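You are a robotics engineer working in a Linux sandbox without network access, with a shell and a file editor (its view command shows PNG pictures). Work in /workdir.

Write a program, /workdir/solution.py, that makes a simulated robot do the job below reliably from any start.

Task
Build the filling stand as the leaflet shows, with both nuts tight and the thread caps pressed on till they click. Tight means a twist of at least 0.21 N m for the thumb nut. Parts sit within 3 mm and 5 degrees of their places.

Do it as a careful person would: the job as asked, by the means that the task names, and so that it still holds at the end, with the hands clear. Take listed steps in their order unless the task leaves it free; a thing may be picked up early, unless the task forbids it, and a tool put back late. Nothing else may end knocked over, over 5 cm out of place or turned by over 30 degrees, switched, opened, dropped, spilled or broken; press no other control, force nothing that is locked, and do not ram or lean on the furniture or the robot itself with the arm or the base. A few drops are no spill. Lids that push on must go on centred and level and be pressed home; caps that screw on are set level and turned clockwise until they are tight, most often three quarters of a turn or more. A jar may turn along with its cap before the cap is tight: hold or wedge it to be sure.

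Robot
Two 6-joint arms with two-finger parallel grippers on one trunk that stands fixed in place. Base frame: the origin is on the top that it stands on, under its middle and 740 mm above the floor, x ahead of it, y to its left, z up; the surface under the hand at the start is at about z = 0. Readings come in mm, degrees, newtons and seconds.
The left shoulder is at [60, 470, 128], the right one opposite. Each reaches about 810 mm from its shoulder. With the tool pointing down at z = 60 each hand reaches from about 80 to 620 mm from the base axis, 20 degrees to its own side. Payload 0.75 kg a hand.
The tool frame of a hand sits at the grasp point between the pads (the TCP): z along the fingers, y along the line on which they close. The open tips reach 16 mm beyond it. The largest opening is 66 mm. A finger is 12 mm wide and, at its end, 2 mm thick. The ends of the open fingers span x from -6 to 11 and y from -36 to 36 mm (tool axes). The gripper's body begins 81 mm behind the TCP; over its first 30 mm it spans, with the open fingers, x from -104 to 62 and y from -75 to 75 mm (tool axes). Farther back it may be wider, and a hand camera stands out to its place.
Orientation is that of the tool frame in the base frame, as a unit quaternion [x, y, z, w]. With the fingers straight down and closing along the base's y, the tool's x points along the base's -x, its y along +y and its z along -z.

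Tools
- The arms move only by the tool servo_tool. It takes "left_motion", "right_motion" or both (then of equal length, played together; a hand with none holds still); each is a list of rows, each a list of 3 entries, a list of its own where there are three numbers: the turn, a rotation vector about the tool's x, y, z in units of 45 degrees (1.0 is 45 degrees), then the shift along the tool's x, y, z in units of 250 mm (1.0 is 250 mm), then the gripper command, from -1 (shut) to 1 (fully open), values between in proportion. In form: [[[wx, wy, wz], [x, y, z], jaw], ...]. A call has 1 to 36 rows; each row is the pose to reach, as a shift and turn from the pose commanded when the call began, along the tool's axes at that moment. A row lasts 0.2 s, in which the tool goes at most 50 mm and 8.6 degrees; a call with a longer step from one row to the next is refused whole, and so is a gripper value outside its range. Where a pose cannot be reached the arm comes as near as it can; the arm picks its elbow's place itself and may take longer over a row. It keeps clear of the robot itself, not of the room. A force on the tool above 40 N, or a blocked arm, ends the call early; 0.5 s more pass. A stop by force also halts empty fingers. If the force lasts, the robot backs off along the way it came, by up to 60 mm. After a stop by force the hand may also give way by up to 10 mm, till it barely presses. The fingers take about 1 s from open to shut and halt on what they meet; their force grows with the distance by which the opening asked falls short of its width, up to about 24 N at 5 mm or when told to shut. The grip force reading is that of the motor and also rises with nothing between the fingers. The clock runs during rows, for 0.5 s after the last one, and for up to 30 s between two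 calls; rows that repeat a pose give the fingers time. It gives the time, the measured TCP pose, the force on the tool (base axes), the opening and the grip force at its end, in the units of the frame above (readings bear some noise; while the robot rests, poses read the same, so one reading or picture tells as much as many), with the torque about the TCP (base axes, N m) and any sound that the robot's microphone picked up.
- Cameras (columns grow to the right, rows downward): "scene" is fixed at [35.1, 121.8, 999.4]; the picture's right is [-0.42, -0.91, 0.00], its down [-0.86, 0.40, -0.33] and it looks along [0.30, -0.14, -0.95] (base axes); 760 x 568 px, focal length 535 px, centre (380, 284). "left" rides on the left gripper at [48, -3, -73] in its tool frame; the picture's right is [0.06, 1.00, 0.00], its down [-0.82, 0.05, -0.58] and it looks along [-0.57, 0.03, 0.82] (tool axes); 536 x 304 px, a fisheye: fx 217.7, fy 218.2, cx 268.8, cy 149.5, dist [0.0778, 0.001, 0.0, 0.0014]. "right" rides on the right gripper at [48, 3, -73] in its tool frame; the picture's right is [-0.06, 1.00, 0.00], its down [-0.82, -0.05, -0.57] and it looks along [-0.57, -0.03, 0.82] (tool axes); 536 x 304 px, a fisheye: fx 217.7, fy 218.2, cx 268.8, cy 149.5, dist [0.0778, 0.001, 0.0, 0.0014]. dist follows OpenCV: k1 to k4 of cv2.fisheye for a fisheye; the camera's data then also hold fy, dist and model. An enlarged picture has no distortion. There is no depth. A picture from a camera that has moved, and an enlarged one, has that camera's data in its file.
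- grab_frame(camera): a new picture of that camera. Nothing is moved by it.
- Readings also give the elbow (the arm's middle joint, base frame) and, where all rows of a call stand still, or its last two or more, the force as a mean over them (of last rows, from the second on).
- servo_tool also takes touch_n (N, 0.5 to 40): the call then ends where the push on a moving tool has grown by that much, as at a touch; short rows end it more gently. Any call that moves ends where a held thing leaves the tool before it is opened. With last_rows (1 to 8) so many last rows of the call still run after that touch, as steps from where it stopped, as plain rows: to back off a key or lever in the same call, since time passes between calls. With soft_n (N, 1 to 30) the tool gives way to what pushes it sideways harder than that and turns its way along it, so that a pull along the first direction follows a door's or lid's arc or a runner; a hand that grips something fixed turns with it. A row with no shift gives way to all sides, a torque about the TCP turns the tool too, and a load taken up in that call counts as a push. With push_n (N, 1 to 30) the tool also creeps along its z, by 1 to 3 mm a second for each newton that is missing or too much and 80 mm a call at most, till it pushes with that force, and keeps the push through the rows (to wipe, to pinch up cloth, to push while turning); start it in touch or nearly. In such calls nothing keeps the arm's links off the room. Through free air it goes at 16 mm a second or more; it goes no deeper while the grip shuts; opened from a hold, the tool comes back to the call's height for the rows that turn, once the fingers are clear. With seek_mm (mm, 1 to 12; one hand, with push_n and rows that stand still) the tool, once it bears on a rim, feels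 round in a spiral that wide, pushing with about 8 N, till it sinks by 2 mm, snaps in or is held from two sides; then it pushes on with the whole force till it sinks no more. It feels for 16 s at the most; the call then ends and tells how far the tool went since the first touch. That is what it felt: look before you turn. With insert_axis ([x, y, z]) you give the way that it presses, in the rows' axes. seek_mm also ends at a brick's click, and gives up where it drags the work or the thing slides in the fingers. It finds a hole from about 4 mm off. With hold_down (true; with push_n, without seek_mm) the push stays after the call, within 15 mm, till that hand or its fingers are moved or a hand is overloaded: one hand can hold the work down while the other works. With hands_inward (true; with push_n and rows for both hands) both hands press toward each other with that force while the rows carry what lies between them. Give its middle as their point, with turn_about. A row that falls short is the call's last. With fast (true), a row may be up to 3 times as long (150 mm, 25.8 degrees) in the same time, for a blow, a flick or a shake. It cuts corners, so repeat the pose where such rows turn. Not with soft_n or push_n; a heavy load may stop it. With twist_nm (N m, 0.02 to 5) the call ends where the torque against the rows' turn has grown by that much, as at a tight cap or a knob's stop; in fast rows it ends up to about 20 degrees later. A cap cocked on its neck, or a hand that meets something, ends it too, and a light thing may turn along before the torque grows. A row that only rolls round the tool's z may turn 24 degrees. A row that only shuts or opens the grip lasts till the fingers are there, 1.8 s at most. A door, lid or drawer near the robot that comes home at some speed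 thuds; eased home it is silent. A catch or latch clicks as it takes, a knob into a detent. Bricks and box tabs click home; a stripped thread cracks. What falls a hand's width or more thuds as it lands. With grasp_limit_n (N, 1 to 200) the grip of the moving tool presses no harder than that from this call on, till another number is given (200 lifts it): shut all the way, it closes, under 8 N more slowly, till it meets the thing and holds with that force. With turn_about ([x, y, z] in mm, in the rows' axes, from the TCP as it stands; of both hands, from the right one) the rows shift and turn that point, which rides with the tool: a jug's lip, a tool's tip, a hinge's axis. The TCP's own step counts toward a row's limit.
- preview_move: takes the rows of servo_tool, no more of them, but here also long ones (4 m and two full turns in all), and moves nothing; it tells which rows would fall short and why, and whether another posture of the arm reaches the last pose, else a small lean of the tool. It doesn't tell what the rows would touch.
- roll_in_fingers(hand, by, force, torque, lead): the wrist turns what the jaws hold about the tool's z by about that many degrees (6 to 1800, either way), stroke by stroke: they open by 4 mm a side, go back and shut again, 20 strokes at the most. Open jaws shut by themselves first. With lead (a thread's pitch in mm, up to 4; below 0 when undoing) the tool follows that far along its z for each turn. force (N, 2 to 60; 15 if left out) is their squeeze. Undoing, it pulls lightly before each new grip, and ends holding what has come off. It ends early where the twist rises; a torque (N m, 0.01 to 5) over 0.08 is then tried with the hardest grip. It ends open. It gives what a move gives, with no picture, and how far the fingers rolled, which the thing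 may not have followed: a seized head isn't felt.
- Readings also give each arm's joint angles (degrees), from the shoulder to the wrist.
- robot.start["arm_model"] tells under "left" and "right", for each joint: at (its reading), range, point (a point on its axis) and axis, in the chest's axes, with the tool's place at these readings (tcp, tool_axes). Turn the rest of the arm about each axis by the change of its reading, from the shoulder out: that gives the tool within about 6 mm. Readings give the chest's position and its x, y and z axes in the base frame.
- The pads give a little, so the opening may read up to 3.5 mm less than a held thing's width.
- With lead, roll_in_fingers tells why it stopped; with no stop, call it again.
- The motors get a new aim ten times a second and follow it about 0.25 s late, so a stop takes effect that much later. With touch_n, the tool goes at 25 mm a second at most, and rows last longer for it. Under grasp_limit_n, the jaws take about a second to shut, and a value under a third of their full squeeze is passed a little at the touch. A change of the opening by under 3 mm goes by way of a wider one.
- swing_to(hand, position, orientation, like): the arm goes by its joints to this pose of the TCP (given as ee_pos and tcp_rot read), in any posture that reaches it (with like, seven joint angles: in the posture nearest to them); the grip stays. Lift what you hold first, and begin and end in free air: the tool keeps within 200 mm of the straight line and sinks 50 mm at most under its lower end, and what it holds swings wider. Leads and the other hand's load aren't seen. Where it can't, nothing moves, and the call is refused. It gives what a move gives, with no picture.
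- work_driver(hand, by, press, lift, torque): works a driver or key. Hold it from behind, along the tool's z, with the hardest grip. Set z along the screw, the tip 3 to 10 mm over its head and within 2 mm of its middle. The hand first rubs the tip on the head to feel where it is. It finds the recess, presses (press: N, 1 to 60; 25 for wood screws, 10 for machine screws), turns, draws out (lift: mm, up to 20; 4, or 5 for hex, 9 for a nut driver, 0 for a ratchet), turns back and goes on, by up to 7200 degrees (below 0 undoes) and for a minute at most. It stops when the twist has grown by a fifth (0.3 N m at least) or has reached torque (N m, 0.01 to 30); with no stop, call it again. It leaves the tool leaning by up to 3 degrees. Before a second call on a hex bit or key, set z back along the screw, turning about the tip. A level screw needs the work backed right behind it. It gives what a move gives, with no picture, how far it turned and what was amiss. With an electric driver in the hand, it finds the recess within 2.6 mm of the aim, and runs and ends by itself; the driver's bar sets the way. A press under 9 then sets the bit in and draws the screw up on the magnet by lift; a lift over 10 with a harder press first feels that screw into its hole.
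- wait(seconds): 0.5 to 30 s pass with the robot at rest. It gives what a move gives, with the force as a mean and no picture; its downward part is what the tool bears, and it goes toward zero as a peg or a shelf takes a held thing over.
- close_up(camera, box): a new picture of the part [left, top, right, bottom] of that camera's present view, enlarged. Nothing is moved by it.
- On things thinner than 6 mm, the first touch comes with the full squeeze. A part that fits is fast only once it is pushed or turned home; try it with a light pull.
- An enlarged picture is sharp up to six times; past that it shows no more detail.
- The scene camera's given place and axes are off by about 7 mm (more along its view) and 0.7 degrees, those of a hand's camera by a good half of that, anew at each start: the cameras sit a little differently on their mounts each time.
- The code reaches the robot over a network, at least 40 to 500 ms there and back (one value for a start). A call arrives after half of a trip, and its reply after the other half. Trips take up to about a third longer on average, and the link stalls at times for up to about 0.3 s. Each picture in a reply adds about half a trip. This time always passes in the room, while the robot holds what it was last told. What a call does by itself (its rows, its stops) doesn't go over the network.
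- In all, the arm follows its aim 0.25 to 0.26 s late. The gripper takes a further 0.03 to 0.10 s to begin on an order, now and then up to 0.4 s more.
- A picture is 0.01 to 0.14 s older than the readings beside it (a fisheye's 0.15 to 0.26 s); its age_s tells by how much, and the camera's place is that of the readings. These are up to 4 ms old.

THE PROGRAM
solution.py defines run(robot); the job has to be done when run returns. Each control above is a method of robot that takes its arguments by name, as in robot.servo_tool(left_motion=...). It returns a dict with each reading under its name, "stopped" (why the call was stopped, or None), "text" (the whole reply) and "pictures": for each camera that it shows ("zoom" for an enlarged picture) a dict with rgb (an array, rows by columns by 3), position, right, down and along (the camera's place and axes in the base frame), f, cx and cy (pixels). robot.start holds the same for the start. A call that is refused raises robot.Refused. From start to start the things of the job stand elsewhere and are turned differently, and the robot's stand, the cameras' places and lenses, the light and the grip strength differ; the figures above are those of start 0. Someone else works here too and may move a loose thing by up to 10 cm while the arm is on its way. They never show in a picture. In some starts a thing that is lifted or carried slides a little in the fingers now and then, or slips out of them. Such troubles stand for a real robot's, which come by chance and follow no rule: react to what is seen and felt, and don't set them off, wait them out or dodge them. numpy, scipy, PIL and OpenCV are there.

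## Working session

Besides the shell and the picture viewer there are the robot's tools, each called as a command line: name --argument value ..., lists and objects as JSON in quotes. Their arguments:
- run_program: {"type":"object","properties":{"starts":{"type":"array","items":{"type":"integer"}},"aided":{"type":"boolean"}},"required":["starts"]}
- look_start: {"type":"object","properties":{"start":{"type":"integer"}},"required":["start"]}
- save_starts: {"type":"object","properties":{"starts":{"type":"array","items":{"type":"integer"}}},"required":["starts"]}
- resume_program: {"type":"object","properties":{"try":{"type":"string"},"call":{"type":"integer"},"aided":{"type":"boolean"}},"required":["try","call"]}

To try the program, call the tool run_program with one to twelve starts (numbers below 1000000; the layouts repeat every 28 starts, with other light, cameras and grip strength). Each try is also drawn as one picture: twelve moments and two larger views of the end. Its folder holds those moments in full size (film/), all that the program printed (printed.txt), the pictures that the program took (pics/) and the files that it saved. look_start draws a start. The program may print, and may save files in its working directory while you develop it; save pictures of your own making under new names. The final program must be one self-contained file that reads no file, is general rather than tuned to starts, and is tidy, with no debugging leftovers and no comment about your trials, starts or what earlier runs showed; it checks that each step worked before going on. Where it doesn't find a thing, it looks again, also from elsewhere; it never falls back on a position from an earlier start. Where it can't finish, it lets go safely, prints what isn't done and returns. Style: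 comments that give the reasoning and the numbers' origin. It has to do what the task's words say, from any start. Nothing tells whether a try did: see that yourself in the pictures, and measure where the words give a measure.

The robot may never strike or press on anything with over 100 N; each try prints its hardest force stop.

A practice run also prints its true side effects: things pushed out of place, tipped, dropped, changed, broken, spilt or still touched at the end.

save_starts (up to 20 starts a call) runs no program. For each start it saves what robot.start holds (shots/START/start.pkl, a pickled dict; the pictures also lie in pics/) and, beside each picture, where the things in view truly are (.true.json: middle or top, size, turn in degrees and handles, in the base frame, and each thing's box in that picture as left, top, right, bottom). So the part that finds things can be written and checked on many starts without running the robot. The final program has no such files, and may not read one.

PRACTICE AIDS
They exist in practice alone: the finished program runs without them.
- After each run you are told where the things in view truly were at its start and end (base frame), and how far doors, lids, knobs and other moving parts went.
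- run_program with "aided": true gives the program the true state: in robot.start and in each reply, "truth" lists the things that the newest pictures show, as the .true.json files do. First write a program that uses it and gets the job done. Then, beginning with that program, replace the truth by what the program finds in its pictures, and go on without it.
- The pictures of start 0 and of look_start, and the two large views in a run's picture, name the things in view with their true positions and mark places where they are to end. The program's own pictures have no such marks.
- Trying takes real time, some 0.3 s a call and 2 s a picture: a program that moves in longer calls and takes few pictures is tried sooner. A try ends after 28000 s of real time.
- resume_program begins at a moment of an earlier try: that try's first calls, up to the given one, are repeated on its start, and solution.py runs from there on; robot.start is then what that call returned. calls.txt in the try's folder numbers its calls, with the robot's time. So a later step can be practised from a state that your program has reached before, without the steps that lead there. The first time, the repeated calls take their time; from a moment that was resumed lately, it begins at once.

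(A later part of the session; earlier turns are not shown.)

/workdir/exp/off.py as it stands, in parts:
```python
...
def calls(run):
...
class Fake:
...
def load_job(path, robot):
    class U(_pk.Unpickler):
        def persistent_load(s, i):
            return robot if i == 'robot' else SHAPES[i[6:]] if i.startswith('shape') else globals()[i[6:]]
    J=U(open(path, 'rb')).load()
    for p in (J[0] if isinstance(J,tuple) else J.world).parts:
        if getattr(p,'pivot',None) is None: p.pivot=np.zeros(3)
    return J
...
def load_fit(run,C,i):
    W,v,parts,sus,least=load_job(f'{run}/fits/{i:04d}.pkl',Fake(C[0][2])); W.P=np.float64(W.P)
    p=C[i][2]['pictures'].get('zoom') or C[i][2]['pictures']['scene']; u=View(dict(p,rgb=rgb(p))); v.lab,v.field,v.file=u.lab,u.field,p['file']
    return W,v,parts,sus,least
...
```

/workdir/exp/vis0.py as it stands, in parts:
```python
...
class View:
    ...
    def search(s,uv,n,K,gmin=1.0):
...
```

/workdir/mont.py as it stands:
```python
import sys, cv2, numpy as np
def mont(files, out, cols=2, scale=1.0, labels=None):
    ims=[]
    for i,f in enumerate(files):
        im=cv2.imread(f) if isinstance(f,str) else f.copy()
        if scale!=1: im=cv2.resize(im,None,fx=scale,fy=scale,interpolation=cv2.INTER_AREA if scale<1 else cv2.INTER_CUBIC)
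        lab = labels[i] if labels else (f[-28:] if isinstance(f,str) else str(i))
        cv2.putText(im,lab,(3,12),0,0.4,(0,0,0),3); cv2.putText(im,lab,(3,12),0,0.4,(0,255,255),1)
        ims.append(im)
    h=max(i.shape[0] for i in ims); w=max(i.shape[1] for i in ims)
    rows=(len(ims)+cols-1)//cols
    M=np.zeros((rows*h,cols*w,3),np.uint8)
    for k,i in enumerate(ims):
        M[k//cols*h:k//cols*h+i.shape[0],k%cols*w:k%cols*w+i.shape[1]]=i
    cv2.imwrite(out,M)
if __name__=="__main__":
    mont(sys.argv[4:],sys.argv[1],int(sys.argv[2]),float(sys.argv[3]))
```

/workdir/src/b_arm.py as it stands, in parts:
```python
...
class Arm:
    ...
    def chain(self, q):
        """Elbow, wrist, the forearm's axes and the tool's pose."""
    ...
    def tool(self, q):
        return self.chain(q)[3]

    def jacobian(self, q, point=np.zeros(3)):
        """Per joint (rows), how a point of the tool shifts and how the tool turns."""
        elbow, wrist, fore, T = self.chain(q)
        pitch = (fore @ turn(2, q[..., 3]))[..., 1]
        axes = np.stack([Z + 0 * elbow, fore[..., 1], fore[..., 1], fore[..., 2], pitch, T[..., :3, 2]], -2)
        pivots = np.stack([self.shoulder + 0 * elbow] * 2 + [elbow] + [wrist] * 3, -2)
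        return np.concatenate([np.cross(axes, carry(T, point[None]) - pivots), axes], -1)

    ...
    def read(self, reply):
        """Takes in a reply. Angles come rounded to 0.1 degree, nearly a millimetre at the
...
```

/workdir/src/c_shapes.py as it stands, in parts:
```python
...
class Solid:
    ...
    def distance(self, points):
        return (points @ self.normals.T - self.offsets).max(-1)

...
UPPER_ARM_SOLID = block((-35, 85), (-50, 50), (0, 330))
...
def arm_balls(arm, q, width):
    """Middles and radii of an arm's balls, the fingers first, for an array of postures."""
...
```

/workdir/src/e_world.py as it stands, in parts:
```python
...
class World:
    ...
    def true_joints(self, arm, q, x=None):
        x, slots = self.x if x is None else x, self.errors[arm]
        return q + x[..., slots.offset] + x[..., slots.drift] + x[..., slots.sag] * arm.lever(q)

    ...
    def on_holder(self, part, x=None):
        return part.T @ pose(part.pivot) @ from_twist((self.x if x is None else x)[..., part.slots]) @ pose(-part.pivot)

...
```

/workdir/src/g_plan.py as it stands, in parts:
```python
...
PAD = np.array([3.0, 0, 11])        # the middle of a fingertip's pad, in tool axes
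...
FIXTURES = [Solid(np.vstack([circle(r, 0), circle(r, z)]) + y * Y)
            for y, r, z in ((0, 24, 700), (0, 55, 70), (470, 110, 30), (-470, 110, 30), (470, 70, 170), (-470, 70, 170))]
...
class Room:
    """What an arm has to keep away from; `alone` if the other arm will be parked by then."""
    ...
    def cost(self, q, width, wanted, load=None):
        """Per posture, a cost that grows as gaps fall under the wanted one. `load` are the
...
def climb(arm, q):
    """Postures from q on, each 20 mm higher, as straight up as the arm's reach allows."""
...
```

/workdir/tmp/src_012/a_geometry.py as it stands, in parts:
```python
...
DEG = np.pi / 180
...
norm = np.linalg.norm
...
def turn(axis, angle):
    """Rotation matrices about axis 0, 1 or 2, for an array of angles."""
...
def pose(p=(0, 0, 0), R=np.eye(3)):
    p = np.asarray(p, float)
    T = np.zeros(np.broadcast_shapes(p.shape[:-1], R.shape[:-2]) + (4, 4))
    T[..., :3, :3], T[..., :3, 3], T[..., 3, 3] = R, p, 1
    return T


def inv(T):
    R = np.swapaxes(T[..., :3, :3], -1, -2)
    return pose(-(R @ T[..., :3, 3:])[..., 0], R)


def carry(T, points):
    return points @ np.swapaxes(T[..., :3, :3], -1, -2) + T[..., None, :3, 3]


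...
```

```bash
cd /workdir; cat exp/off.py; cat tmp/t22.py; grep -n "TROUBLE" runs/014_start*/trace.txt | cut -c1-170
```

```text
# offline helpers: loads the library and the logged calls of a try
import sys,glob,pickle,json,time,os
sys.path.insert(0,'/workdir')
for _f in sorted(glob.glob('/workdir/src/*.py')): exec(compile(open(_f).read(),_f,'exec'))
from mont import mont
np.set_printoptions(precision=2,suppress=True,linewidth=190)
def calls(run):
    out=[]; f=open(run+'/calls.pkl','rb')
    while True:
        try: out.append(pickle.load(f))
        except Exception: break
    files=sorted([p for p in glob.glob(run+'/pics/*.png') if '/000_' not in p],key=lambda p:int(os.path.basename(p).split('_')[0])); i=0
    for n,k,r,t in out:
        if isinstance(r,dict):
            for cam,p in r['pictures'].items():
                if n=='start': p['file']=f'{run}/pics/000_{cam}.png'
                else: p['file']=files[i] if i<len(files) else None; i+=1
    return out
def rgb(p): return cv2.imread(p['file'])[...,::-1].copy()
class Fake:
    class Refused(Exception): pass
    def __init__(s,st): s.start=st
def survey(run,limit=None):
    """World and views of a logged try; nothing fitted yet"""
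    C=calls(run); robot=Fake(C[0][2]); arms=[Arm(robot,s) for s in('right','left')]; W=World(arms,robot.start); V=[]
    for n,k,r,t in C[1:]:
        if not isinstance(r,dict): continue
        if 'time' in r and not r['pictures']:
            for a in arms: a.read(r)
        for p in r['pictures'].values():
            if 'dist' in p and p.get('model')=='fisheye': continue
            arm={'right':arms[0],'left':arms[1]}.get(k['camera']); p=dict(p,rgb=rgb(p)); v=W.view(p,arm); v.file=p['file']; V.append(v)
            if limit and len(V)>=limit: return C,W,V
    return C,W,V
def draw(W,v,parts=None,s=1.5,fingers=False):
    im=cv2.resize(cv2.imread(v.file),None,fx=s,fy=s,interpolation=cv2.INTER_CUBIC); parts=parts or W.parts; T=v.T
    E=W.edges(v,parts,W.x); T2=v.T; v.T=T
    dot=lambda u,c: cv2.circle(im,tuple(np.round(((u+.5)*s-.5)*8).astype(int).tolist()),5,c,-1,cv2.LINE_AA,3)
    for p,e in zip(parts,E):
        for u in v.project(carry(W.where(p),e[:,:3])): dot(u,(255,0,255))
    if fingers and v.arm:
        for sd in(1,-1):
            F=FINGER*[1,sd,1]+[0,sd*v.width/2,0]; uv=v.project(carry(W.tool(v.arm,v.q),F[:12]))
            cv2.polylines(im,[cv2.convexHull(((uv+.5)*s).astype(np.int32))],True,(0,255,255))
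    return im
def truth(run):
    return calls(run)[0][2].get('truth')
def calibrated(run):
    C,W,V=survey(run,20); tr={t['name']:t for t in truth(run)}
    P=[W.add(k,pose([*tr[n]['centre'][:2],z],turn(2,tr[n]['yaw']*DEG)),spread(2,dz,.05,1)) for k,n,z,dz in(('base','stand base',0,.1),('tray','drip tray',0,.1),('rail','funnel rail',14,.5))]
    out=[[W.fit(v,P) for v in V] for rep in range(2)]
    return C,W,V,np.array(out)
def ortho(V,z=0,s=1.,xs=(-50,780),ys=(-620,620)):
    y,x=np.meshgrid(np.arange(ys[1],ys[0],-1/s),np.arange(xs[1],xs[0],-1/s)); Q=np.stack([x,y,0*x+z],-1); L=[]
    for v in V:
        uv=v.project(Q); a=sample(v.lab,uv); a[~v.inside(uv)]=np.nan; L.append(a)
    return L
def restore(W,f):
    x,P,parts=pickle.load(open(f,'rb'))
    for k,T,h in parts: p=W.add(k); p.T=T; p.hue=h or None; p.pivot=np.zeros(3)
    W.x,W.P=x,P
import pickle as _pk
def load_job(path, robot):
    class U(_pk.Unpickler):
        def persistent_load(s, i):
            return robot if i == 'robot' else SHAPES[i[6:]] if i.startswith('shape') else globals()[i[6:]]
    J=U(open(path, 'rb')).load()
    for p in (J[0] if isinstance(J,tuple) else J.world).parts:
        if getattr(p,'pivot',None) is None: p.pivot=np.zeros(3)
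    return J
def view_at(J,C,i):
    for n,k,r,t in C[i::-1]:
        if isinstance(r,dict) and 'right_ee_pos' in r:
            for a in J.arms: a.read(r)
            break
    p=C[i][2]['pictures']['zoom']; arm={'right':J.arms[0],'left':J.arms[1]}.get(C[i][1]['camera']); v=J.world.view(dict(p,rgb=rgb(p)),arm); v.file=p['file']; return v
def load_fit(run,C,i):
    W,v,parts,sus,least=load_job(f'{run}/fits/{i:04d}.pkl',Fake(C[0][2])); W.P=np.float64(W.P)
    p=C[i][2]['pictures'].get('zoom') or C[i][2]['pictures']['scene']; u=View(dict(p,rgb=rgb(p))); v.lab,v.field,v.file=u.lab,u.field,p['file']
    return W,v,parts,sus,least
def fits(run): return [int(os.path.basename(f)[:4]) for f in sorted(glob.glob(run+'/fits/*.pkl'))]
exec(open('/workdir/exp/off.py').read())
run,name,a,b=sys.argv[1],sys.argv[2],int(sys.argv[3]),int(sys.argv[4]); C=calls(run)
for i in range(a,b):
    n,k,r,t=C[i]
    if isinstance(r,dict) and 'time' in r:
        side='left' if 'left_motion' in k or k.get('hand')=='left' else 'right'
        print(i,len(k.get(side+'_motion',[])),r['time'],r[side+'_ee_pos'],r[side+'_gripper_width'],[(t['centre'],t['tilt']) for t in r['truth'] if name in t['name']],r.get('heard') or '')
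runs/014_start1/trace.txt:44: 175 TROUBLE the fingers met 0 mm instead of the bottle
runs/014_start1/trace.txt:52: 215 TROUBLE the fingers met 0 mm instead of the bottle
runs/014_start1/trace.txt:60: 271 TROUBLE the fingers met 0 mm instead of the bottle
runs/014_start1/trace.txt:68: 315 TROUBLE the fingers met 0 mm instead of the bottle
runs/014_start11/trace.txt:145: 334 TROUBLE the stand is not where it was
runs/014_start11/trace.txt:304: 641 TROUBLE the nut does not get tight
runs/014_start11/trace.txt:315: 691 TROUBLE no hand finds a way to bring a cap to its place
runs/014_start11/trace.txt:316: 691 TROUBLE no hand finds a way to bring a cap to its place
runs/014_start11/trace.txt:320: 725 TROUBLE no hand finds a way to bring a cap to its place
runs/014_start11/trace.txt:324: 759 TROUBLE no hand finds a way to bring a cap to its place
runs/014_start2/trace.txt:142: 370 TROUBLE the stand is not where it was
runs/014_start2/trace.txt:156: 435 TROUBLE the stand is not where it was
runs/014_start2/trace.txt:266: 747 TROUBLE the nut does not get tight
runs/014_start3/trace.txt:79: 200 TROUBLE the nut is not where it was
runs/014_start3/trace.txt:150: 390 TROUBLE the stand is not where it was
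runs/014_start3/trace.txt:170: 458 TROUBLE the stand is not where it was
runs/014_start3/trace.txt:201: 640 TROUBLE the nut is not on its stud
runs/014_start3/trace.txt:220: 732 TROUBLE the fingers met 0 mm instead of the cap
runs/014_start3/trace.txt:226: 781 TROUBLE the right arm was stopped: refused: row 1 steps farther than a row can; nothing moved
runs/014_start3/trace.txt:231: 803 TROUBLE the fingers met 0 mm instead of the cap
runs/014_start3/trace.txt:239: 863 TROUBLE the fingers met 0 mm instead of the cap
runs/014_start3/trace.txt:247: 923 TROUBLE the fingers met 0 mm instead of the cap
runs/014_start3/trace.txt:255: 980 TROUBLE the fingers met 0 mm instead of the cap
runs/014_start4/trace.txt:57: 199 TROUBLE the bottle does not go in
runs/014_start4/trace.txt:72: 227 TROUBLE the fingers met 0 mm instead of the bottle
runs/014_start4/trace.txt:79: 268 TROUBLE the bottle is not where it was
runs/014_start4/trace.txt:89: 328 TROUBLE the bottle doesn't show in the fingers
runs/014_start4/trace.txt:92: 332 TROUBLE the bottle doesn't show in the fingers
runs/014_start4/trace.txt:98: 363 TROUBLE the bottle doesn't show in the fingers
runs/014_start4/trace.txt:104: 394 TROUBLE the bottle doesn't show in the fingers
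runs/014_start6/trace.txt:177: 412 TROUBLE the stand is not where it was
runs/014_start6/trace.txt:208: 528 TROUBLE the stand is not where it was
runs/014_start6/trace.txt:290: 700 TROUBLE the nut is not on its stud
runs/014_start6/trace.txt:320: 805 TROUBLE the fingers met 0 mm instead of the funnel
runs/014_start6/trace.txt:348: 893 TROUBLE the right arm finds no free way
runs/014_start6/trace.txt:349: 894 TROUBLE the right arm finds no free way
runs/014_start7/trace.txt:95: 324 TROUBLE the rail has slipped out of the fingers
runs/014_start7/trace.txt:104: 367 TROUBLE the rail has slipped out of the fingers
runs/014_start7/trace.txt:203: 617 TROUBLE the nut is not on its stud
runs/014_start7/trace.txt:217: 670 TROUBLE the nut is not on its stud
runs/014_start7/trace.txt:286: 814 TROUBLE the stand is not where it was
runs/014_start7/trace.txt:305: 934 TROUBLE no hand finds a way to bring a cap to its place
runs/014_start7/trace.txt:306: 934 TROUBLE no hand finds a way to bring a cap to its place
runs/014_start7/trace.txt:310: 968 TROUBLE no hand finds a way to bring a cap to its place
runs/014_start7/trace.txt:314:1002 TROUBLE no hand finds a way to bring a cap to its place
```

```bash
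cd /workdir; export OMP_NUM_THREADS=1; sed -n 210,232p runs/014_start3/trace.txt | cut -c1-200; cat > tmp/t30.py <<'E'
exec(open('/workdir/exp/off.py').read())
run,a,b=sys.argv[1],int(sys.argv[2]),int(sys.argv[3]); C=calls(run)
for i in range(a,b):
    n,k,r,t=C[i]
    side='left' if 'left_motion' in k or k.get('hand')=='left' else 'right'
    if isinstance(r,dict) and 'time' in r:
        print(i,n[:5],len(k.get(side+'_motion',[])),r[side+'_ee_pos'],np.delete(r[side+'_joint angles'],2),r[side+'_gripper_width'],r.get('stopped') or '',r['text'][:0])
    elif not isinstance(r,dict): print(i,n,r,k)
E
python3 tmp/t30.py runs/014_start3 708 734
```

```text
 693    settle [0.  1.5 6. ] -> [-1.  -0.8  5.6] 7
 702    sink 9.6 -> 0.1 rel [-0.9  0.4  6.1] 9
 708    !! None snap w 14.7
 708    sink 8.1 -> 1.9 rel [-1.6 -0.2 -0.1] 6
 711    fit cap seated hand c91 b86 t67 r88 n16 moved [-0.7  1.   0.  -0.3 -0.2  0. ]
 711 PLACED cap seated True sure True fast True [0. 0. 0. 0. 0. 0.]
 711 PICK cap [ 170. -366.   -1.] right cost 4.2 lean 20 to [315.  24. 211.]
 713    fit cap loose hand c87 moved [-1.   0.3  0.5 -0.  -0.   0. ]
 730    settle [ 2.   0.6 42.3] -> [  4.5  27.9 247.8] 16
 731    grip 0.1
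 732 TROUBLE the fingers met 0 mm instead of the cap
 767    fit base loose scene b57 t90 r72 s62 s93 c91 n67 n18 moved [-0.2  1.2  0.   0.  -0.  -0.2]
 767    fit base loose scene b59 t92 r72 s75 s92 c95 n67 n18 moved [-0.   0.1  0.   0.  -0.   0. ]
 767 SURVEY 22 missing [] cpu 12 [ 52. 136.  32.] []
 767 PICK cap [ 170. -366.   -0.] right cost 3.8 lean 20 to [316.  26. 211.]
 770    fit cap loose hand c88 moved [-1.   0.4  0.4 -0.  -0.  -0. ]
 781 TROUBLE the right arm was stopped: refused: row 1 steps farther than a row can; nothing moved
 782 PICK cap [ 169. -366.    0.] right cost 3.6 lean 20 to [316.  26. 211.]
 784    fit cap loose hand c92 moved [ 0.3 -0.4  0.  -0.  -0.1 -0. ]
 801    settle [ 0.7  0.5 44. ] -> [ -9.   17.6 255. ] 16
 802    grip 0.2
 803 TROUBLE the fingers met 0 mm instead of the cap
 841    fit base loose scene b69 t95 r72 s79 s94 c96 n67 n18 moved [-0.  0.  0. -0. -0.  0.]
708 servo 2 [480.4, -180.2, 232.1] [ 34.8  26.9  51.3  -0.5  93.8 -16.9] 14.7  
709 servo 1 [480.0, -179.5, 231.8] [ 34.8  26.9  51.3  -0.4  93.8 -16.9] 30.0  
710 servo 15 [478.5, -180.9, 298.8] [ 34.8  36.6  20.6  -0.5 114.2 -16.9] 30.0  
712 servo 26 [175.0, -375.0, 61.8] [  26.6  -19.9  146.3   10.3   68.7 -144. ] 30.0  
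714 servo 10 [173.9, -375.5, 59.8] [  26.7  -19.9  146.8   10.3   68.1 -144. ] 30.0  
715 servo 2 [174.4, -374.5, 90.4] [  26.5  -23.   142.5   10.2   76.4 -144.7] 30.0  
716 servo 2 [178.1, -373.2, 120.1] [  26.5  -24.7  137.6    9.8   83.8 -144.9] 30.0  
717 servo 2 [183.9, -372.4, 148.5] [  26.4  -24.8  132.1    9.3   90.5 -145.2] 30.0  
718 servo 2 [179.9, -372.4, 182.6] [  26.5  -24.7  126.2    9.9   99.8 -145. ] 30.0  
719 servo 2 [176.8, -371.2, 216.1] [  26.6  -23.7  120.    10.9  108.5 -145. ] 30.0  
720 servo 2 [173.5, -368.0, 251.8] [  26.6  -22.1  113.2   13.1  117.3 -145. ] 30.0  
721 servo 2 [170.4, -363.9, 281.3] [  26.5  -19.7  107.4   16.2  125.1 -144.4] 30.0  
722 servo 2 [170.6, -363.7, 282.3] [  26.5  -19.6  107.1   16.3  125.3 -144.4] 30.0  
723 servo 2 [170.7, -362.6, 282.2] [  26.5  -19.4  107.1   16.7  125.3 -144.3] 30.0  
724 servo 2 [171.7, -360.6, 280.8] [  26.7  -18.7  107.1   16.9  125.3 -144.3] 30.0  
725 servo 2 [173.6, -357.9, 278.2] [  26.7  -17.5  107.1   17.5  125.4 -144.5] 30.0  
726 servo 2 [175.7, -355.2, 275.5] [  26.7  -16.3  107.1   18.1  125.4 -144.6] 30.0  
727 servo 2 [177.1, -353.1, 273.1] [  26.7  -15.4  107.2   18.6  125.4 -144.5] 30.0  
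728 servo 2 [178.7, -350.1, 268.8] [  26.7  -14.   107.5   19.4  125.4 -144.5] 30.0  
729 servo 2 [180.3, -347.2, 264.8] [  26.7  -12.5  107.7   20.1  125.4 -144.6] 30.0  
730 servo 2 [180.8, -345.5, 261.7] [  26.6  -11.6  108.1   20.6  125.4 -144.7] 30.0  
731 servo 1 [181.0, -345.3, 261.0] [  26.5  -11.4  108.2   20.7  125.4 -144.8] 0.1  
732 servo 1 [180.9, -345.6, 261.1] [  26.5  -11.4  108.2   20.7  125.5 -144.8] 30.1  
733 servo 11 [221.9, -314.5, 292.4] [  26.5  -10.6   95.9   22.9  120.6 -136.4] 30.1  
```

```bash
cd /workdir; export OMP_NUM_THREADS=1; cat > tmp/t31.py <<'E'
exec(open('/workdir/exp/off.py').read())
C=calls('runs/014_start3')
for i in (714,715):
    print(C[i][2]['text'][:900]); print(np.round([np.r_[np.array(r[0])*45,np.array(r[1])*250] for r in C[i][1]['right_motion']],1))
print(C[712][2]['text'][:300])
# all distinct remarks in replies of run 014
import re,collections
cnt=collections.Counter()
for s in (0,1,2,3,4,6,7,11):
    for n,k,r,t in calls(f'runs/014_start{s}'):
        if isinstance(r,dict):
            for l in r.get('text','').split('\n'):
                if not re.match(r'^(left_|right_|time|chest)',l): cnt[re.sub(r'[-\d.]+','#',l)[:110]]+=1
for k,v in cnt.most_common(25): print(v,k)
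E
python3 tmp/t31.py
```

```text
time: 1383.8
left_ee_pos: [240.5, 521.4, 330.7]
left_tcp_rot: [-0.104, 0.994, -0.006, 0.012]
left_contact_force: [1.8, 0.8, 0.2]
left_wrist_torque: [0.04, -0.03, 0.03]
left_gripper_width: 66.0
left_finger_force: 0.1
left_joint angles: [-16.9, -29.4, 0.0, 97.5, 1.0, 110.6, -4.6]
left_elbow: [-29.3, 440.6, 419.8]
right_ee_pos: [173.9, -375.5, 59.8]
right_tcp_rot: [0.98, -0.124, -0.153, 0.0]
right_contact_force: [2.3, -1.2, 5.6]
right_wrist_torque: [-0.09, 0.2, 0.05]
right_gripper_width: 30.0
right_finger_force: 0.1
right_joint angles: [26.7, -19.9, 0.0, 146.8, 10.3, 68.1, -144.0]
right_elbow: [19.5, -489.0, 428.6]
right hand out of reach, approached as far as the arm can: row 2 (row 2: the arm would meet the robot's body; short by 8.0 mm and 0.0 degrees)
right joints allow a turn about the tool's z of: [40.0, -30.0]
chest position: [0.0, 0.0, 128.2]
chest axes: [[1.0, 0.0, 0.0], [0.0, 1.0,
[[-0.6 -0.8  0.4 -1.5  1.1  7.8]
 [-0.6 -0.9  0.3  0.1  1.3 14.1]
 [-0.6 -1.   0.2  1.6  1.4 20.4]
 [-0.6 -1.1  0.1  3.2  1.4 26.6]
 [-0.6 -1.2 -0.   4.6  1.6 32.7]
 [-0.6 -1.3 -0.1  6.1  1.6 38.7]
 [-0.7 -1.4 -0.3  7.3  1.6 44.7]
 [-0.7 -1.4 -0.4  7.7  1.7 46.8]
 [-0.7 -1.4 -0.4  7.7  1.7 46.8]
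 [-0.2 -0.7 -0.5  9.8 -0.6 43. ]]
time: 1384.7
left_ee_pos: [240.5, 521.4, 330.7]
left_tcp_rot: [-0.104, 0.994, -0.006, 0.012]
left_contact_force: [0.7, -0.3, -0.1]
left_wrist_torque: [-0.03, 0.0, 0.0]
left_gripper_width: 66.0
left_finger_force: 0.1
left_joint angles: [-16.9, -29.4, 0.0, 97.5, 1.0, 110.6, -4.6]
left_elbow: [-29.3, 440.6, 419.8]
right_ee_pos: [174.4, -374.5, 90.4]
right_tcp_rot: [0.981, -0.109, -0.161, 0.0]
right_contact_force: [1.2, 2.0, -11.2]
right_wrist_torque: [0.15, -0.33, -0.12]
right_gripper_width: 30.0
right_finger_force: 0.1
right_joint angles: [26.5, -23.0, 0.0, 142.5, 10.2, 76.4, -144.7]
right_elbow: [5.1, -496.6, 428.0]
right joints allow a turn about the tool's z of: [320.0, -30.0]
chest position: [0.0, 0.0, 128.2]
chest axes: [[1.0, 0.0, 0.0], [0.0, 1.0, 0.0], [0.0, 0.0, 1.0]]
stops so far: 1, the hardest at 40 N
[[  0.9   0.   -1.7  -5.   -6.4 -32. ]
 [  0.5   0.4  -2.2  -7.2  -3.2 -35.8]]
time: 1382.6
left_ee_pos: [240.5, 521.4, 330.7]
left_tcp_rot: [-0.104, 0.994, -0.006, 0.012]
left_contact_force: [0.4, 0.4, -1.1]
left_wrist_torque: [-0.01, 0.02, 0.0]
left_gripper_width: 66.0
left_finger_force: 0.1
left_joint angles: [-16.9, -29.4, 0.0, 97.5, 1.0, 110.6, -4.6]
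left_elbow: [-29.3, 4
3446 right joints allow a turn about the tool's z of: [#, #]
1645 # times; it has an f, cx and cy of its own
1210 left joints allow a turn about the tool's z of: [#, #]
597 stops so far: #, the hardest at # N
62 taken
33 right hand out of reach, approached as far as the arm can: row # (row #: joint # at its end (# is at the shoul
28 stopped in row # (right hand): the held thing left the tool; the commanded pose is now the measured one
10 right hand out of reach, approached as far as the arm can: row # (row #: the arm would meet the robot's body; 
8 stopped in row # (left hand): the held thing left the tool; the commanded pose is now the measured one
5 heard: snap
5 stopped in row # (right hand): the torque grew by the amount asked; the commanded pose is now the measured one
4 the right tool went since the first touch: [#, #, #]
4 stopped in row # (right hand): it sank and bears again, or is held from two sides; the commanded pose is now t
2 heard: thud
1 stopped in row # (left hand): the force on the tool passed its limit at # N (the readings are from after the s
1 stopped in row # (right hand): the force on the tool passed its limit at # N (the readings are from after the 
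1 stopped in row # (left hand): the torque grew by the amount asked; the commanded pose is now the measured one
```

```bash
cd /workdir; export OMP_NUM_THREADS=1; cat > tmp/t31.py <<'E'
exec(open('/workdir/exp/off.py').read())
import re,collections
for s in (0,1,2,3,4,6,7,11):
    C=calls(f'runs/014_start{s}')
    a=[];b=[]
    for i,(n,k,r,t) in enumerate(C):
        if isinstance(r,dict):
            tx=r.get('text','')
            side='left' if 'left_motion' in k or k.get('hand')=='left' else 'right'
            if 'left the tool' in tx: a.append((i,len(k.get(side+'_motion',[])),r['stopped'] and 1,r[side+'_gripper_width']))
            m=re.search('out of reach.*',tx)
            if m: b.append((i,re.sub('.*can: ','',m.group(0))[:140],np.delete(r[side+'_joint angles'],2).tolist()))
    print(s,a)
    for x in b[:3]: print('    ',x)
E
python3 tmp/t31.py
```

```text
0 []
1 []
2 [(364, 36, 1, 0.2), (414, 36, 1, 0.0), (631, 36, 1, 0.1), (653, 36, 1, 0.0), (663, 36, 1, 0.0), (672, 36, 1, 0.0), (681, 36, 1, 0.0), (691, 36, 1, 0.0)]
3 [(384, 36, 1, 0.0), (435, 36, 1, 0.2)]
     (714, "row 2 (row 2: the arm would meet the robot's body; short by 8.0 mm and 0.0 degrees)", [26.7, -19.9, 146.8, 10.3, 68.1, -144.0])
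     (721, 'row 1 (row 1: joint 5 at its end (1 is at the shoulder); short by 5.0 mm and 1.0 degrees)', [26.5, -19.7, 107.4, 16.2, 125.1, -144.4])
     (722, 'row 1 (row 1: joint 5 at its end (1 is at the shoulder); short by 31.0 mm and 8.0 degrees)', [26.5, -19.6, 107.1, 16.3, 125.3, -144.4])
4 []
6 [(395, 36, 1, 0.0), (406, 36, 1, 0.3), (465, 36, 1, 0.0), (512, 36, 1, 0.0), (650, 36, 1, 0.1), (684, 36, 1, 0.1), (694, 36, 1, 0.0)]
7 [(323, 8, 1, 0.2), (366, 8, 1, 0.0), (574, 36, 1, 0.0), (586, 2, 1, 0.0), (609, 36, 1, 0.0), (798, 36, 1, 0.1), (808, 36, 1, 0.0)]
11 [(295, 36, 1, 0.0), (328, 36, 1, 0.0), (378, 36, 1, 0.1), (412, 2, 1, 0.0), (561, 36, 1, 0.0), (572, 36, 1, 0.0), (582, 36, 1, 0.0), (592, 36, 1, 0.0), (603, 36, 1, 0.0), (614, 36, 1, 0.0), (624, 36, 1, 0.2), (636, 36, 1, 0.0)]
```

```bash
cd /workdir; export OMP_NUM_THREADS=1; sed -n 314,352p runs/014_start6/trace.txt | cut -c1-190; python3 tmp/t30.py runs/014_start6 784 806
```

```text
 783    fit cap seated hand c92 b76 r94 n87 moved [ 0.3 -0.   0.1 -0.1  0.3  0. ]
 783 PLACED cap seated True sure True fast True [0. 0. 0. 0. 0. 0.]
 783 PICK funnel [471.  53.   3.] left cost 15.9 lean 70 to [ 244. -120.  161.]
 786    fit funnel loose hand f82 moved [-1.4  0.5 -0.   0.1 -0.  -0. ]
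 803    settle [ 2.4  2.6 -4.2] -> [4.5 3.3 8.8] 16
 804    grip 0.2
 805 TROUBLE the fingers met 0 mm instead of the funnel
 843    fit base loose scene b63 t68 r78 c80 c84 n63 n69 moved [ 0.  0.  0.  0.  0. -0.]
 843    fit base loose scene b63 t68 r78 c80 c87 n62 n69 moved [ 0.  0.  0.  0.  0. -0.]
 843 SURVEY 22 missing [] cpu 16 [ 54. 137.  32.] [('funnel', [255.0, 64.0, 2.0, -1.0, -1.0, 0.0]), ('funnel', [463.0, 27.0, 2.0, 12.0, 67.0, -17.0])]
 843 PICK funnel [463.  27.   2.] right cost 19.4 lean 80 to [ 245. -120.  161.]
 846    fit funnel loose hand f53 moved [-0.2 -1.   0.   0.  -0.   0. ]
 847    settle [-0.6 -0.5 -1.3] -> [-0.6 -0.5 -1.3] 0
 848    grip 53.6
 851    fit funnel held hand f76 moved [ 0.8  0.6 -0.9  0.4 -1.4  0. ]
 853    settle [-0.4  0.7  4.9] -> [-0.  -0.4  3.7] 1
 856    sink 7.7 -> -0.3 rel [ 0.5 -0.4  5.7] 3
 860    sink 5.4 -> -0.1 rel [0.1 1.  0.2] 4
 863    fit funnel seated hand f76 r96 moved [-0.8  0.8 -0.6 -0.5  0.1  0. ]
 863 PLACED funnel seated True sure True fast False [-0.8  0.8 -0.6 -0.5  0.1  0. ]
 863 PICK funnel [258. 142.   1.] right cost 2.1 lean 30 to [259. -54. 161.]
 865    fit funnel loose hand f72 moved [-0.1  0.8 -0.4  0.3  0.  -0. ]
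 869    settle [-0.7 -0.9 -2. ] -> [ 0.5  0.3 -0.7] 3
 870    grip 53.7
 873    fit funnel held hand f79 b100 r89 f100 moved [-0.8  0.8 -1.2  0.4  0.2 -0. ]
 876    settle [-0.6  1.   6. ] -> [-0.3 -0.6  5.8] 2
 879    sink 9.8 -> -1.1 rel [ 0.4 -0.5  4.9] 3
 881    sink 4.6 -> -0.2 rel [-1.2 -0.2  0.1] 2
 884    fit funnel seated hand f78 b62 t82 r75 f100 c88 n75 moved [-0.1  0.2 -0.5 -0.1  0.   0. ]
 884 PLACED funnel seated True sure True fast False [-0.1  0.2 -0.5 -0.1  0.   0. ]
 884 PICK funnel [255.  64.   2.] right cost 3.4 lean 20 to [ 230. -187.  161.]
 886    fit funnel loose hand f99 moved [-0.6 -1.  -0.3  0.   0.  -0. ]
 891    settle [-1.1  0.5 -1.9] -> [ 0.2  0.2 -0.9] 4
 892    grip 54.0
 893 TROUBLE the right arm finds no free way
 894 TROUBLE the right arm finds no free way
 914    fit base loose scene b64 t67 r66 f73 f73 c80 c84 n53 n71 moved [ 0.  0.  0.  0.  0. -0.]
 914    fit base loose scene b64 t67 r66 f73 f73 c80 c84 n53 n71 moved [ 0.  0.  0.  0.  0. -0.]
 914 SURVEY 22 missing [] cpu 5 [ 54. 137.  32.] [('funnel', [248.0, -535.0, 258.0, -3.0, -21.0, -10.0])]
784 servo 17 [222.8, -536.5, 332.7] [-20.  -31.5  98.5  -2.1 111.4  -9. ] 30.1  
785 servo 25 [538.0, 56.0, 79.3] [34.7 51.6 40.1 21.1 71.9 20. ] 66.2  
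787 servo 8 [534.9, 56.8, 32.5] [34.8 53.3 45.8 22.1 66.  16.6] 66.2  
788 servo 2 [537.0, 57.8, 36.9] [34.2 53.3 45.3 23.6 66.6 16.3] 66.2  
789 servo 2 [539.0, 56.8, 44.8] [33.6 53.4 44.  25.3 67.7 16.6] 66.2  
790 servo 2 [535.2, 58.7, 31.8] [33.1 55.2 43.3 27.1 69.3 16.5] 66.2  
791 servo 2 [538.4, 57.9, 41.4] [32.5 55.1 42.2 28.9 69.9 16.5] 66.2  
792 servo 2 [536.6, 58.9, 36.6] [32.  55.9 41.9 30.8 70.9 16.2] 66.2  
793 servo 2 [537.0, 57.7, 42.9] [31.6 56.  40.9 32.3 71.8 16.6] 66.2  
794 servo 2 [535.6, 56.5, 36.3] [31.3 57.3 40.3 33.9 72.3 16.7] 66.2  
795 servo 2 [535.9, 56.2, 39.9] [31.  57.2 40.  35.  72.7 16.5] 66.2  
796 servo 2 [536.8, 58.2, 34.8] [30.5 58.1 39.6 36.  73.2 16.7] 66.2  
797 servo 2 [536.5, 57.7, 39.4] [30.1 58.1 39.4 37.9 73.8 16.4] 66.2  
798 servo 2 [536.0, 57.0, 37.3] [29.8 58.7 39.1 39.5 74.2 16.6] 66.2  
799 servo 2 [537.8, 57.5, 39.2] [29.3 59.5 37.9 40.7 75.  16.6] 66.2  
800 servo 2 [538.5, 56.6, 38.7] [28.9 60.8 35.9 42.3 76.4 16.9] 66.2  
801 servo 2 [537.0, 58.6, 33.3] [28.5 61.7 35.8 43.7 77.2 16.4] 66.2  
802 servo 2 [537.8, 58.7, 38.1] [28.  61.6 35.8 45.4 77.5 16.3] 66.2  
803 servo 2 [538.6, 58.2, 41.3] [27.6 62.4 34.4 47.  78.5 16.8] 66.2  
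804 servo 1 [541.2, 59.2, 41.9] [27.4 62.5 34.1 46.9 78.4 17.2] 0.2  
805 servo 1 [541.1, 59.6, 40.4] [27.4 62.4 34.5 46.8 78.2 16.8] 65.9  
```

```bash
cd /workdir; export OMP_NUM_THREADS=1; sed -n 86,116p runs/014_start7/trace.txt | cut -c1-190; python3 tmp/t22.py runs/014_start7 rail 317 325; python3 tmp/t22.py runs/014_start7 rail 403 412; grep -A6 "PICK rail" runs/014_start{2,3,6,11}/trace.txt | grep -E "PICK|settle|grip" | cut -c1-150
```

```text
 307    sink 9.5 -> -0.2 rel [ 0.1 -0.1 83.8] 7
 314    sink 3.9 -> 0.2 rel [-0.1  0.3  0.5] 6
 317    fit spacer seated hand s82 b92 t87 moved [-0.4  0.5  0.1 -0.   0.   0. ]
 317 PLACED spacer seated True sure True fast False [0. 0. 0. 0. 0. 0.]
 317 PICK rail [ 505. -110.   14.] right cost 14.4 lean 10 to [ 309. -136.  184.]
 319    fit rail loose hand r93 moved [-0.2  0.  -0.  -0.  -0.  -0. ]
 321    settle [-2.1  0.1  1. ] -> [ 0.4 -0.6  1.3] 1
 322    grip 39.2
 323    !! stopped in row 8 (right hand): the held thing left the tool; the commanded pose is now the measured one None w 0.2
 324 TROUBLE the rail has slipped out of the fingers
 360    fit base loose scene b72 t94 s83 s78 moved [ 0. -0. -0. -0. -0.  0.]
 360    fit base loose scene b72 t94 s81 s77 moved [ 0. -0. -0. -0. -0.  0.]
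 360 SURVEY 22 missing [] cpu 12 [ 53. 136.  32.] [('rail', [505.0, -112.0, 14.0, 0.0, 0.0, -89.0])]
 360 PICK rail [ 505. -112.   14.] right cost 14.2 lean 10 to [ 309. -136.  184.]
 363    fit rail loose hand r92 moved [ 0.2 -0.   0.   0.   0.   0. ]
 364    settle [-0.4 -0.  -1. ] -> [-0.4 -0.  -1. ] 0
 365    grip 39.4
 366    !! stopped in row 8 (right hand): the held thing left the tool; the commanded pose is now the measured one None w 0.0
 367 TROUBLE the rail has slipped out of the fingers
 403    fit base loose scene b72 t94 s81 s77 moved [ 0. -0. -0. -0. -0.  0.]
 403    fit base loose scene b72 t94 s80 s77 moved [ 0. -0. -0. -0. -0.  0.]
 403 SURVEY 22 missing [] cpu 10 [ 53. 136.  32.] [('rail', [505.0, -112.0, 14.0, 0.0, 0.0, -90.0])]
 403 PICK rail [ 505. -112.   14.] right cost 14.2 lean 10 to [ 309. -136.  184.]
 406    fit rail loose hand r93 moved [-0.2 -0.  -0.  -0.   0.   0. ]
 409    settle [ 0.3 -0.4  3.7] -> [ 0.3 -0.3 -1.5] 2
 410    grip 39.6
 413    fit rail held hand r88 moved [ 0.9 -0.5  0.2  0.1 -0.   0. ]
 414    fit rail held scene r95 b75 t81 s85 s89 moved [-0.   0.  -0.  -0.2 -0.  -0. ]
 421    settle [-0.8  0.1  0.9] -> [-0.7 -0.8  4.3] 6
 427    sink 8.3 -> 4.2 rel [ 0.5  0.2 38.2] 6
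 429    fit rail held hand r89 moved [ 0.1 -0.  -0.   0.3 -0.   0.1]
318 28 633.6 [507.7, -118.4, 73.5] 53.8 [([509.0, -115.0, 18.0], 0)] 
320 8 636.5 [508.6, -116.5, 28.3] 53.8 [([509.0, -115.0, 18.0], 0)] 
321 2 637.6 [511.0, -117.1, 28.6] 53.8 [([509.0, -115.0, 18.0], 0)] 
322 1 639.4 [509.8, -117.4, 28.8] 39.2 [([509.0, -115.0, 18.0], 0)] 
323 8 642.1 [509.4, -116.8, 90.7] 0.2 [([509.0, -117.0, 18.0], 0)] 
324 0 643.0 [509.5, -116.8, 90.7] 0.2 [([509.0, -117.0, 18.0], 0)] 
404 32 852.2 [232.2, 525.1, 325.5] 66.1 [([509.0, -118.0, 18.0], 0)] 
405 28 858.7 [509.6, -120.6, 69.3] 53.8 [([509.0, -118.0, 18.0], 0)] 
407 8 861.5 [510.7, -119.4, 31.0] 53.8 [([509.0, -118.0, 18.0], 0)] 
408 2 862.8 [510.8, -119.0, 23.1] 53.8 [([509.0, -118.0, 18.0], 0)] 
409 2 864.0 [510.8, -119.3, 25.8] 53.8 [([509.0, -118.0, 18.0], 0)] 
410 1 865.3 [510.7, -119.0, 26.0] 39.6 [([510.0, -117.0, 18.0], 0)] 
411 8 867.7 [510.8, -119.5, 81.9] 39.6 [([509.0, -118.0, 74.0], 1)] 
runs/014_start2/trace.txt: 198 PICK rail [ 503. -102.   14.] right cost 8.9 lean 10 to [330. -99. 184.]
runs/014_start2/trace.txt- 203    settle [-3.6  1.  -1.4] -> [ 0.6 -0.1  1.8] 2
runs/014_start2/trace.txt- 204    grip 39.8
runs/014_start2/trace.txt- 210    settle [ 0.1 -0.7  3. ] -> [-0.8 -0.5  3.2] 1
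runs/014_start3/trace.txt: 173 PICK rail [ 497. -114.   14.] right cost 7.4 lean 5 to [ 314. -108.  184.]
runs/014_start3/trace.txt- 177    settle [-0.6 -2.1  0.8] -> [-0.  0.  1.] 1
runs/014_start3/trace.txt- 178    grip 39.8
runs/014_start3/trace.txt- 185    settle [-0.8  0.6  2.5] -> [ 0.1 -0.4  2.2] 2
runs/014_start6/trace.txt: 202 PICK rail [ 511. -159.   13.] right cost 9.3 lean 5 to [ 316. -173.  183.]
runs/014_start6/trace.txt- 206    settle [ 0.1 -1.  -0.9] -> [-0.7 -0.1 -1.1] 1
runs/014_start6/trace.txt- 207    grip 39.6
runs/014_start6/trace.txt- 214    settle [0.5 1.9 2.1] -> [-0.5 -0.8  4. ] 2
runs/014_start6/trace.txt: 243 PICK rail [ 317. -173.  193.] right cost 0.1 lean 0 to [ 316. -173.  183.]
runs/014_start6/trace.txt- 246    settle [0.2 0.2 0. ] -> [0.2 0.2 0. ] 0
runs/014_start6/trace.txt- 247    grip 39.8
runs/014_start6/trace.txt- 254    settle [0.7 0.8 1.8] -> [-0.2 -0.5  3.6] 2
runs/014_start11/trace.txt: 172 PICK rail [ 511. -118.   13.] right cost 12.1 lean 10 to [ 298. -106.  184.]
runs/014_start11/trace.txt- 179    settle [-1.4 -1.8 -2.2] -> [-0.3 -0.1 -1.2] 4
runs/014_start11/trace.txt- 180    grip 39.9
runs/014_start11/trace.txt- 187    settle [-0.3  0.1  2.6] -> [-0.2 -0.2  2.6] 2
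```

```bash
cd /workdir; export OMP_NUM_THREADS=1; cat > tmp/t32.py <<'E'
exec(open('/workdir/exp/off.py').read())
run='runs/014_start6'; C=calls(run); W,v,parts,sus,least=load_fit(run,C,786); arm=W.arms[1]
for i in (787,788,789,790,795):
    arm.read(C[i][2]); J=arm.jacobian(W.true_joints(arm,arm.q),PAD)
    print(i,arm.q/DEG,[round(norm(J[p,:2],-2)) for p in ([3,4],[0,4],[0,2],[0,3])]); 
    print(np.round([np.r_[np.array(r[0])*45,np.array(r[1])*250] for r in C[i+1][1]['left_motion']],1))
print(J[:,:3].round())
E
python3 tmp/t32.py
```

```text
787 [-34.77  53.28  45.82 -22.09  66.   -16.62] [171, 194, 222, 31]
[[  2.3  -0.5  -0.3  -3.1 -12.7 -20.1]
 [  0.8   0.6  -0.8   0.    0.4   0.5]]
788 [-34.15  53.3   45.29 -23.6   66.59 -16.3 ] [170, 193, 217, 32]
[[ 2.1  1.6 -1.6  2.2 -2.1 -1.1]
 [ 1.5  0.9 -1.3 -0.3  0.2 -1. ]]
789 [-33.61  53.43  43.99 -25.3   67.66 -16.61] [168, 192, 208, 32]
[[ 0.9  4.  -2.3  9.1 11.7 22.1]
 [ 1.2  1.2 -1.   0.1  0.5  0.6]]
790 [-33.09  55.16  43.26 -27.12  69.25 -16.53] [168, 194, 212, 36]
[[  3.2  -0.6  -0.2  -3.1 -17.7 -24.2]
 [  1.4   0.9  -1.   -0.2  -0.3  -0.3]]
795 [-31.02  57.22  40.04 -34.99  72.73 -16.52] [158, 192, 191, 41]
[[ 0.7  2.1 -1.6  3.2  9.3 13.3]
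 [ 0.8  0.6 -0.7 -0.   1.   1.2]]
[[ 420.  485.   -0.]
 [ -70.   40. -630.]
 [-169.   98. -346.]
 [  70.  145. -121.]
 [-197.   69.  -31.]
 [   0.    2.   -2.]]
```

```bash
cd /workdir; export OMP_NUM_THREADS=1; ls runs/014_start6 | grep -E "ov_07(8|9)|ov_08[0-4]" ; python3 - <<'E'
exec(open('/workdir/exp/off.py').read())
run='runs/014_start6'; C=calls(run)
for i in (785,787,788,789,790,795,803,805): print(i,C[i][2]['left_contact_force'],C[i][2]['left_tcp_rot'],[(t['name'][:9],t['centre']) for t in C[i][2]['truth'] if abs(t['centre'][0]-520)<130 and abs(t['centre'][1]-60)<150])
for i in range(805,815):
    if C[i][2]['pictures']: print(i,[p['file'] for p in C[i][2]['pictures'].values()])
E
```

```text
ov_0783_cap.jpg
ov_0786_funnel.jpg
ov_0843_base_scene.jpg
ov_0846_funnel.jpg
785 [-1.1, 0.6, -1.4] [0.092, 0.969, -0.224, 0.041] [('filling f', [504.0, 47.0, 21.0]), ('funnel li', [599.0, 133.0, 13.0])]
787 [-15.4, 9.3, -5.1] [0.099, 0.97, -0.221, 0.036] [('filling f', [504.0, 47.0, 21.0]), ('funnel li', [599.0, 133.0, 13.0])]
788 [-10.5, 8.1, -1.4] [0.095, 0.968, -0.232, 0.03] [('filling f', [504.0, 47.0, 21.0]), ('funnel li', [599.0, 133.0, 13.0])]
789 [-24.1, 15.0, -1.7] [0.087, 0.965, -0.245, 0.025] [('filling f', [504.0, 47.0, 21.0]), ('funnel li', [599.0, 133.0, 13.0])]
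790 [-13.8, 8.2, -2.7] [0.08, 0.965, -0.25, 0.0] [('filling f', [504.0, 48.0, 21.0]), ('funnel li', [599.0, 133.0, 13.0])]
795 [-4.7, 3.2, 0.7] [0.056, 0.951, -0.302, -0.042] [('filling f', [504.0, 48.0, 21.0]), ('funnel li', [599.0, 133.0, 13.0])]
803 [-1.8, 1.1, 1.6] [0.023, 0.918, -0.378, -0.114] [('filling f', [504.0, 47.0, 21.0]), ('funnel li', [599.0, 133.0, 13.0])]
805 [13.4, -6.5, 1.9] [0.019, 0.919, -0.378, -0.111] [('filling f', [494.0, 8.0, 19.0]), ('funnel li', [599.0, 133.0, 13.0])]
808 ['runs/014_start6/pics/864_scene.png']
809 ['runs/014_start6/pics/865_zoom.png']
810 ['runs/014_start6/pics/866_zoom.png']
811 ['runs/014_start6/pics/867_zoom.png']
812 ['runs/014_start6/pics/868_zoom.png']
813 ['runs/014_start6/pics/869_zoom.png']
814 ['runs/014_start6/pics/870_zoom.png']
```

```bash
cd /workdir; rm -f /tmp/m.png; python3 mont.py /tmp/m.png 2 0.9 runs/014_start6/ov_0786_funnel.jpg runs/014_start6/pics/864_scene.png; echo ok
```

```text
ok
```

View /tmp/m.png

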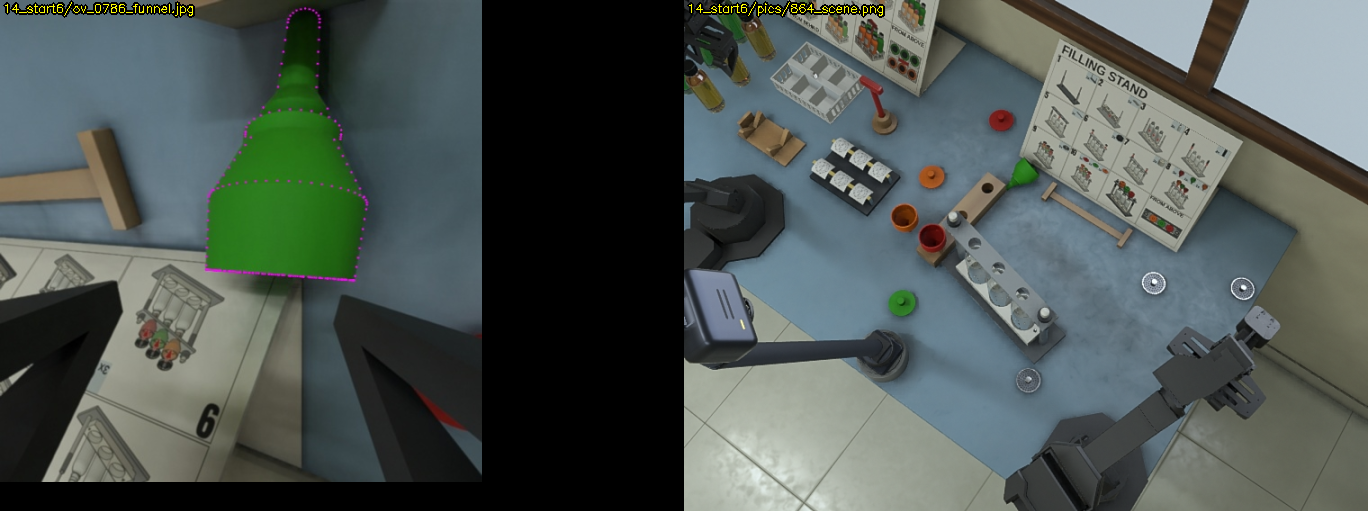

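```bash
cd /workdir; export OMP_NUM_THREADS=1; for s in 2 3 6 7 11; do echo s$s $(grep -E "stroke from|TIGHT" runs/014_start$s/trace.txt | sed -E 's/ *[0-9]+ +stroke from ([-0-9.]+) to ([-0-9]+) twist ([-0-9.]+) w ([0-9.]+) lean ([0-9]+).*/\1(\2,w\4)/; s/ *[0-9]+ TIGHTEN.*/|/; s/ *[0-9]+ TIGHT/OK/' | sed -E 's/,w2[0-9.]+//; s/\(1(29|30)\)//' | tr '\n' ' '); done; cat > tmp/t33.py <<'E'
exec(open('/workdir/exp/off.py').read())
run='runs/014_start6'; C=calls(run); J=load_job(run+'/states/0893_funnel.pkl',Fake(C[0][2])); W=J.world; arm=J.arms[0]
room,load=Room(W,arm,alone=False),carry(W.on_holder(arm.load),arm.load.shape.skin)
up=climb(arm,arm.q); print(W.tool(arm)[:3,3],room.cost(up,66,25.,load).round(),room.cost(up,66,25.).round())
run='runs/014_start3'; C=calls(run); W,v,parts,sus,least=load_fit(run,C,713); arm=W.arms[0]
for i in (712,714):
  arm.read(C[i][2]); p,r=arm_balls(arm,arm.q[None],30); p=p[0]
  g=np.array([s.distance(p)-r for s in FIXTURES]); k=np.unravel_index(g.argmin(),g.shape); print(g.min(1),p[k[1]],r[k[1]],k)
  el=arm.chain(arm.q)[0]; Tu=pose(arm.shoulder, turn(2, arm.q[0]) @ turn(1, arm.q[1])); d=UPPER_ARM_SOLID.distance(carry(inv(Tu),p[:-6]))-r[:-6]; print(d.min(),p[d.argmin()])
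E
python3 tmp/t33.py
```

```text
s2 | 7.4 6.6 7.6 5.3 4.2 4.2 2.4 1.5(129,w12.8) 0.9(-23,w0.2) | 0.9(16,w0.0) | 7.1 6.4 5.4 4.4 3.3 2.7 1.5 0.6(129,w15.7) -0.1(-61,w0.1) 0.6(130,w0.0) 0.5(66,w0.0) 0.2(20,w0.0) 0.2(-8,w0.0) 0.2(-8,w0.0) 0.3(-34,w0.0) 2.7(-160,w0.3)
s3 | 8.0 7.7 6.6 5.6 5.7 4.6 4.2 3.7 2.6(-17,w0.0) | 1.7(-68,w0.2) 1.6(-30,w7.3) |
s6 | 7.7 7.0 5.7 4.8 3.5 2.8 1.6 0.8 0.4(-35,w0.0) 0.1(-5,w0.3) | 0.8(-27,w0.0) -0.0(-160,w0.3) 0.9(-19,w0.0) 0.9(-12,w0.0) | 7.9 7.1 6.3 5.3 4.2(54) 3.3 2.2 1.0 0.1(-42,w0.1) 0.6(-104,w9.9) 0.1(-43,w0.1) -0.1(-22,w0.0)
s7 | 7.2 6.3 5.4 4.4 3.4 2.4 1.5 0.5(129,w9.6) 0.3(-52,w0.0) 0.2(114,w0.0) -2.7(130,w9.3) -0.3(52,w0.0) | 0.3(-29,w0.0) | 8.1 6.5 5.8 4.8 3.6 2.8 2.0 1.0(129,w18.3) 0.5(-19,w0.1) 0.4(-25,w0.0)
s11 | 7.7 7.3 6.5 5.4 3.8 3.6 2.7 1.5(129,w14.2) 1.0(-35,w0.0) 1.0(-160,w0.0) 0.9(16,w0.0) | 0.9(-1,w0.1) 1.0(-159,w15.8) 0.8(119,w0.0) 0.6(129,w15.0) 0.9(-24) OK | 7.8 6.9 5.5 4.9 4.2 2.9 2.1(-117) 1.9 0.3(113,w0.0) -0.2(-28,w0.0) 0.1(-24,w0.0) 0.2(113,w0.0) -0.6(-18,w0.0) -0.1(-11,w0.0) 0.1(-14,w0.2) 0.0(8,w0.0)Traceback (most recent call last):
  File "/workdir/tmp/t33.py", line 2, in <module>
    run='runs/014_start6'; C=calls(run); J=load_job(run+'/states/0893_funnel.pkl',Fake(C[0][2])); W=J.world; arm=J.arms[0]
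                                           ~~~~~~~~^^^^^^^^^^^^^^^^^^^^^^^^^^^^^^^^^^^^^^^^^^^^^
  File "<string>", line 67, in load_job
FileNotFoundError: [Errno 2] No such file or directory: 'runs/014_start6/states/0893_funnel.pkl'
```

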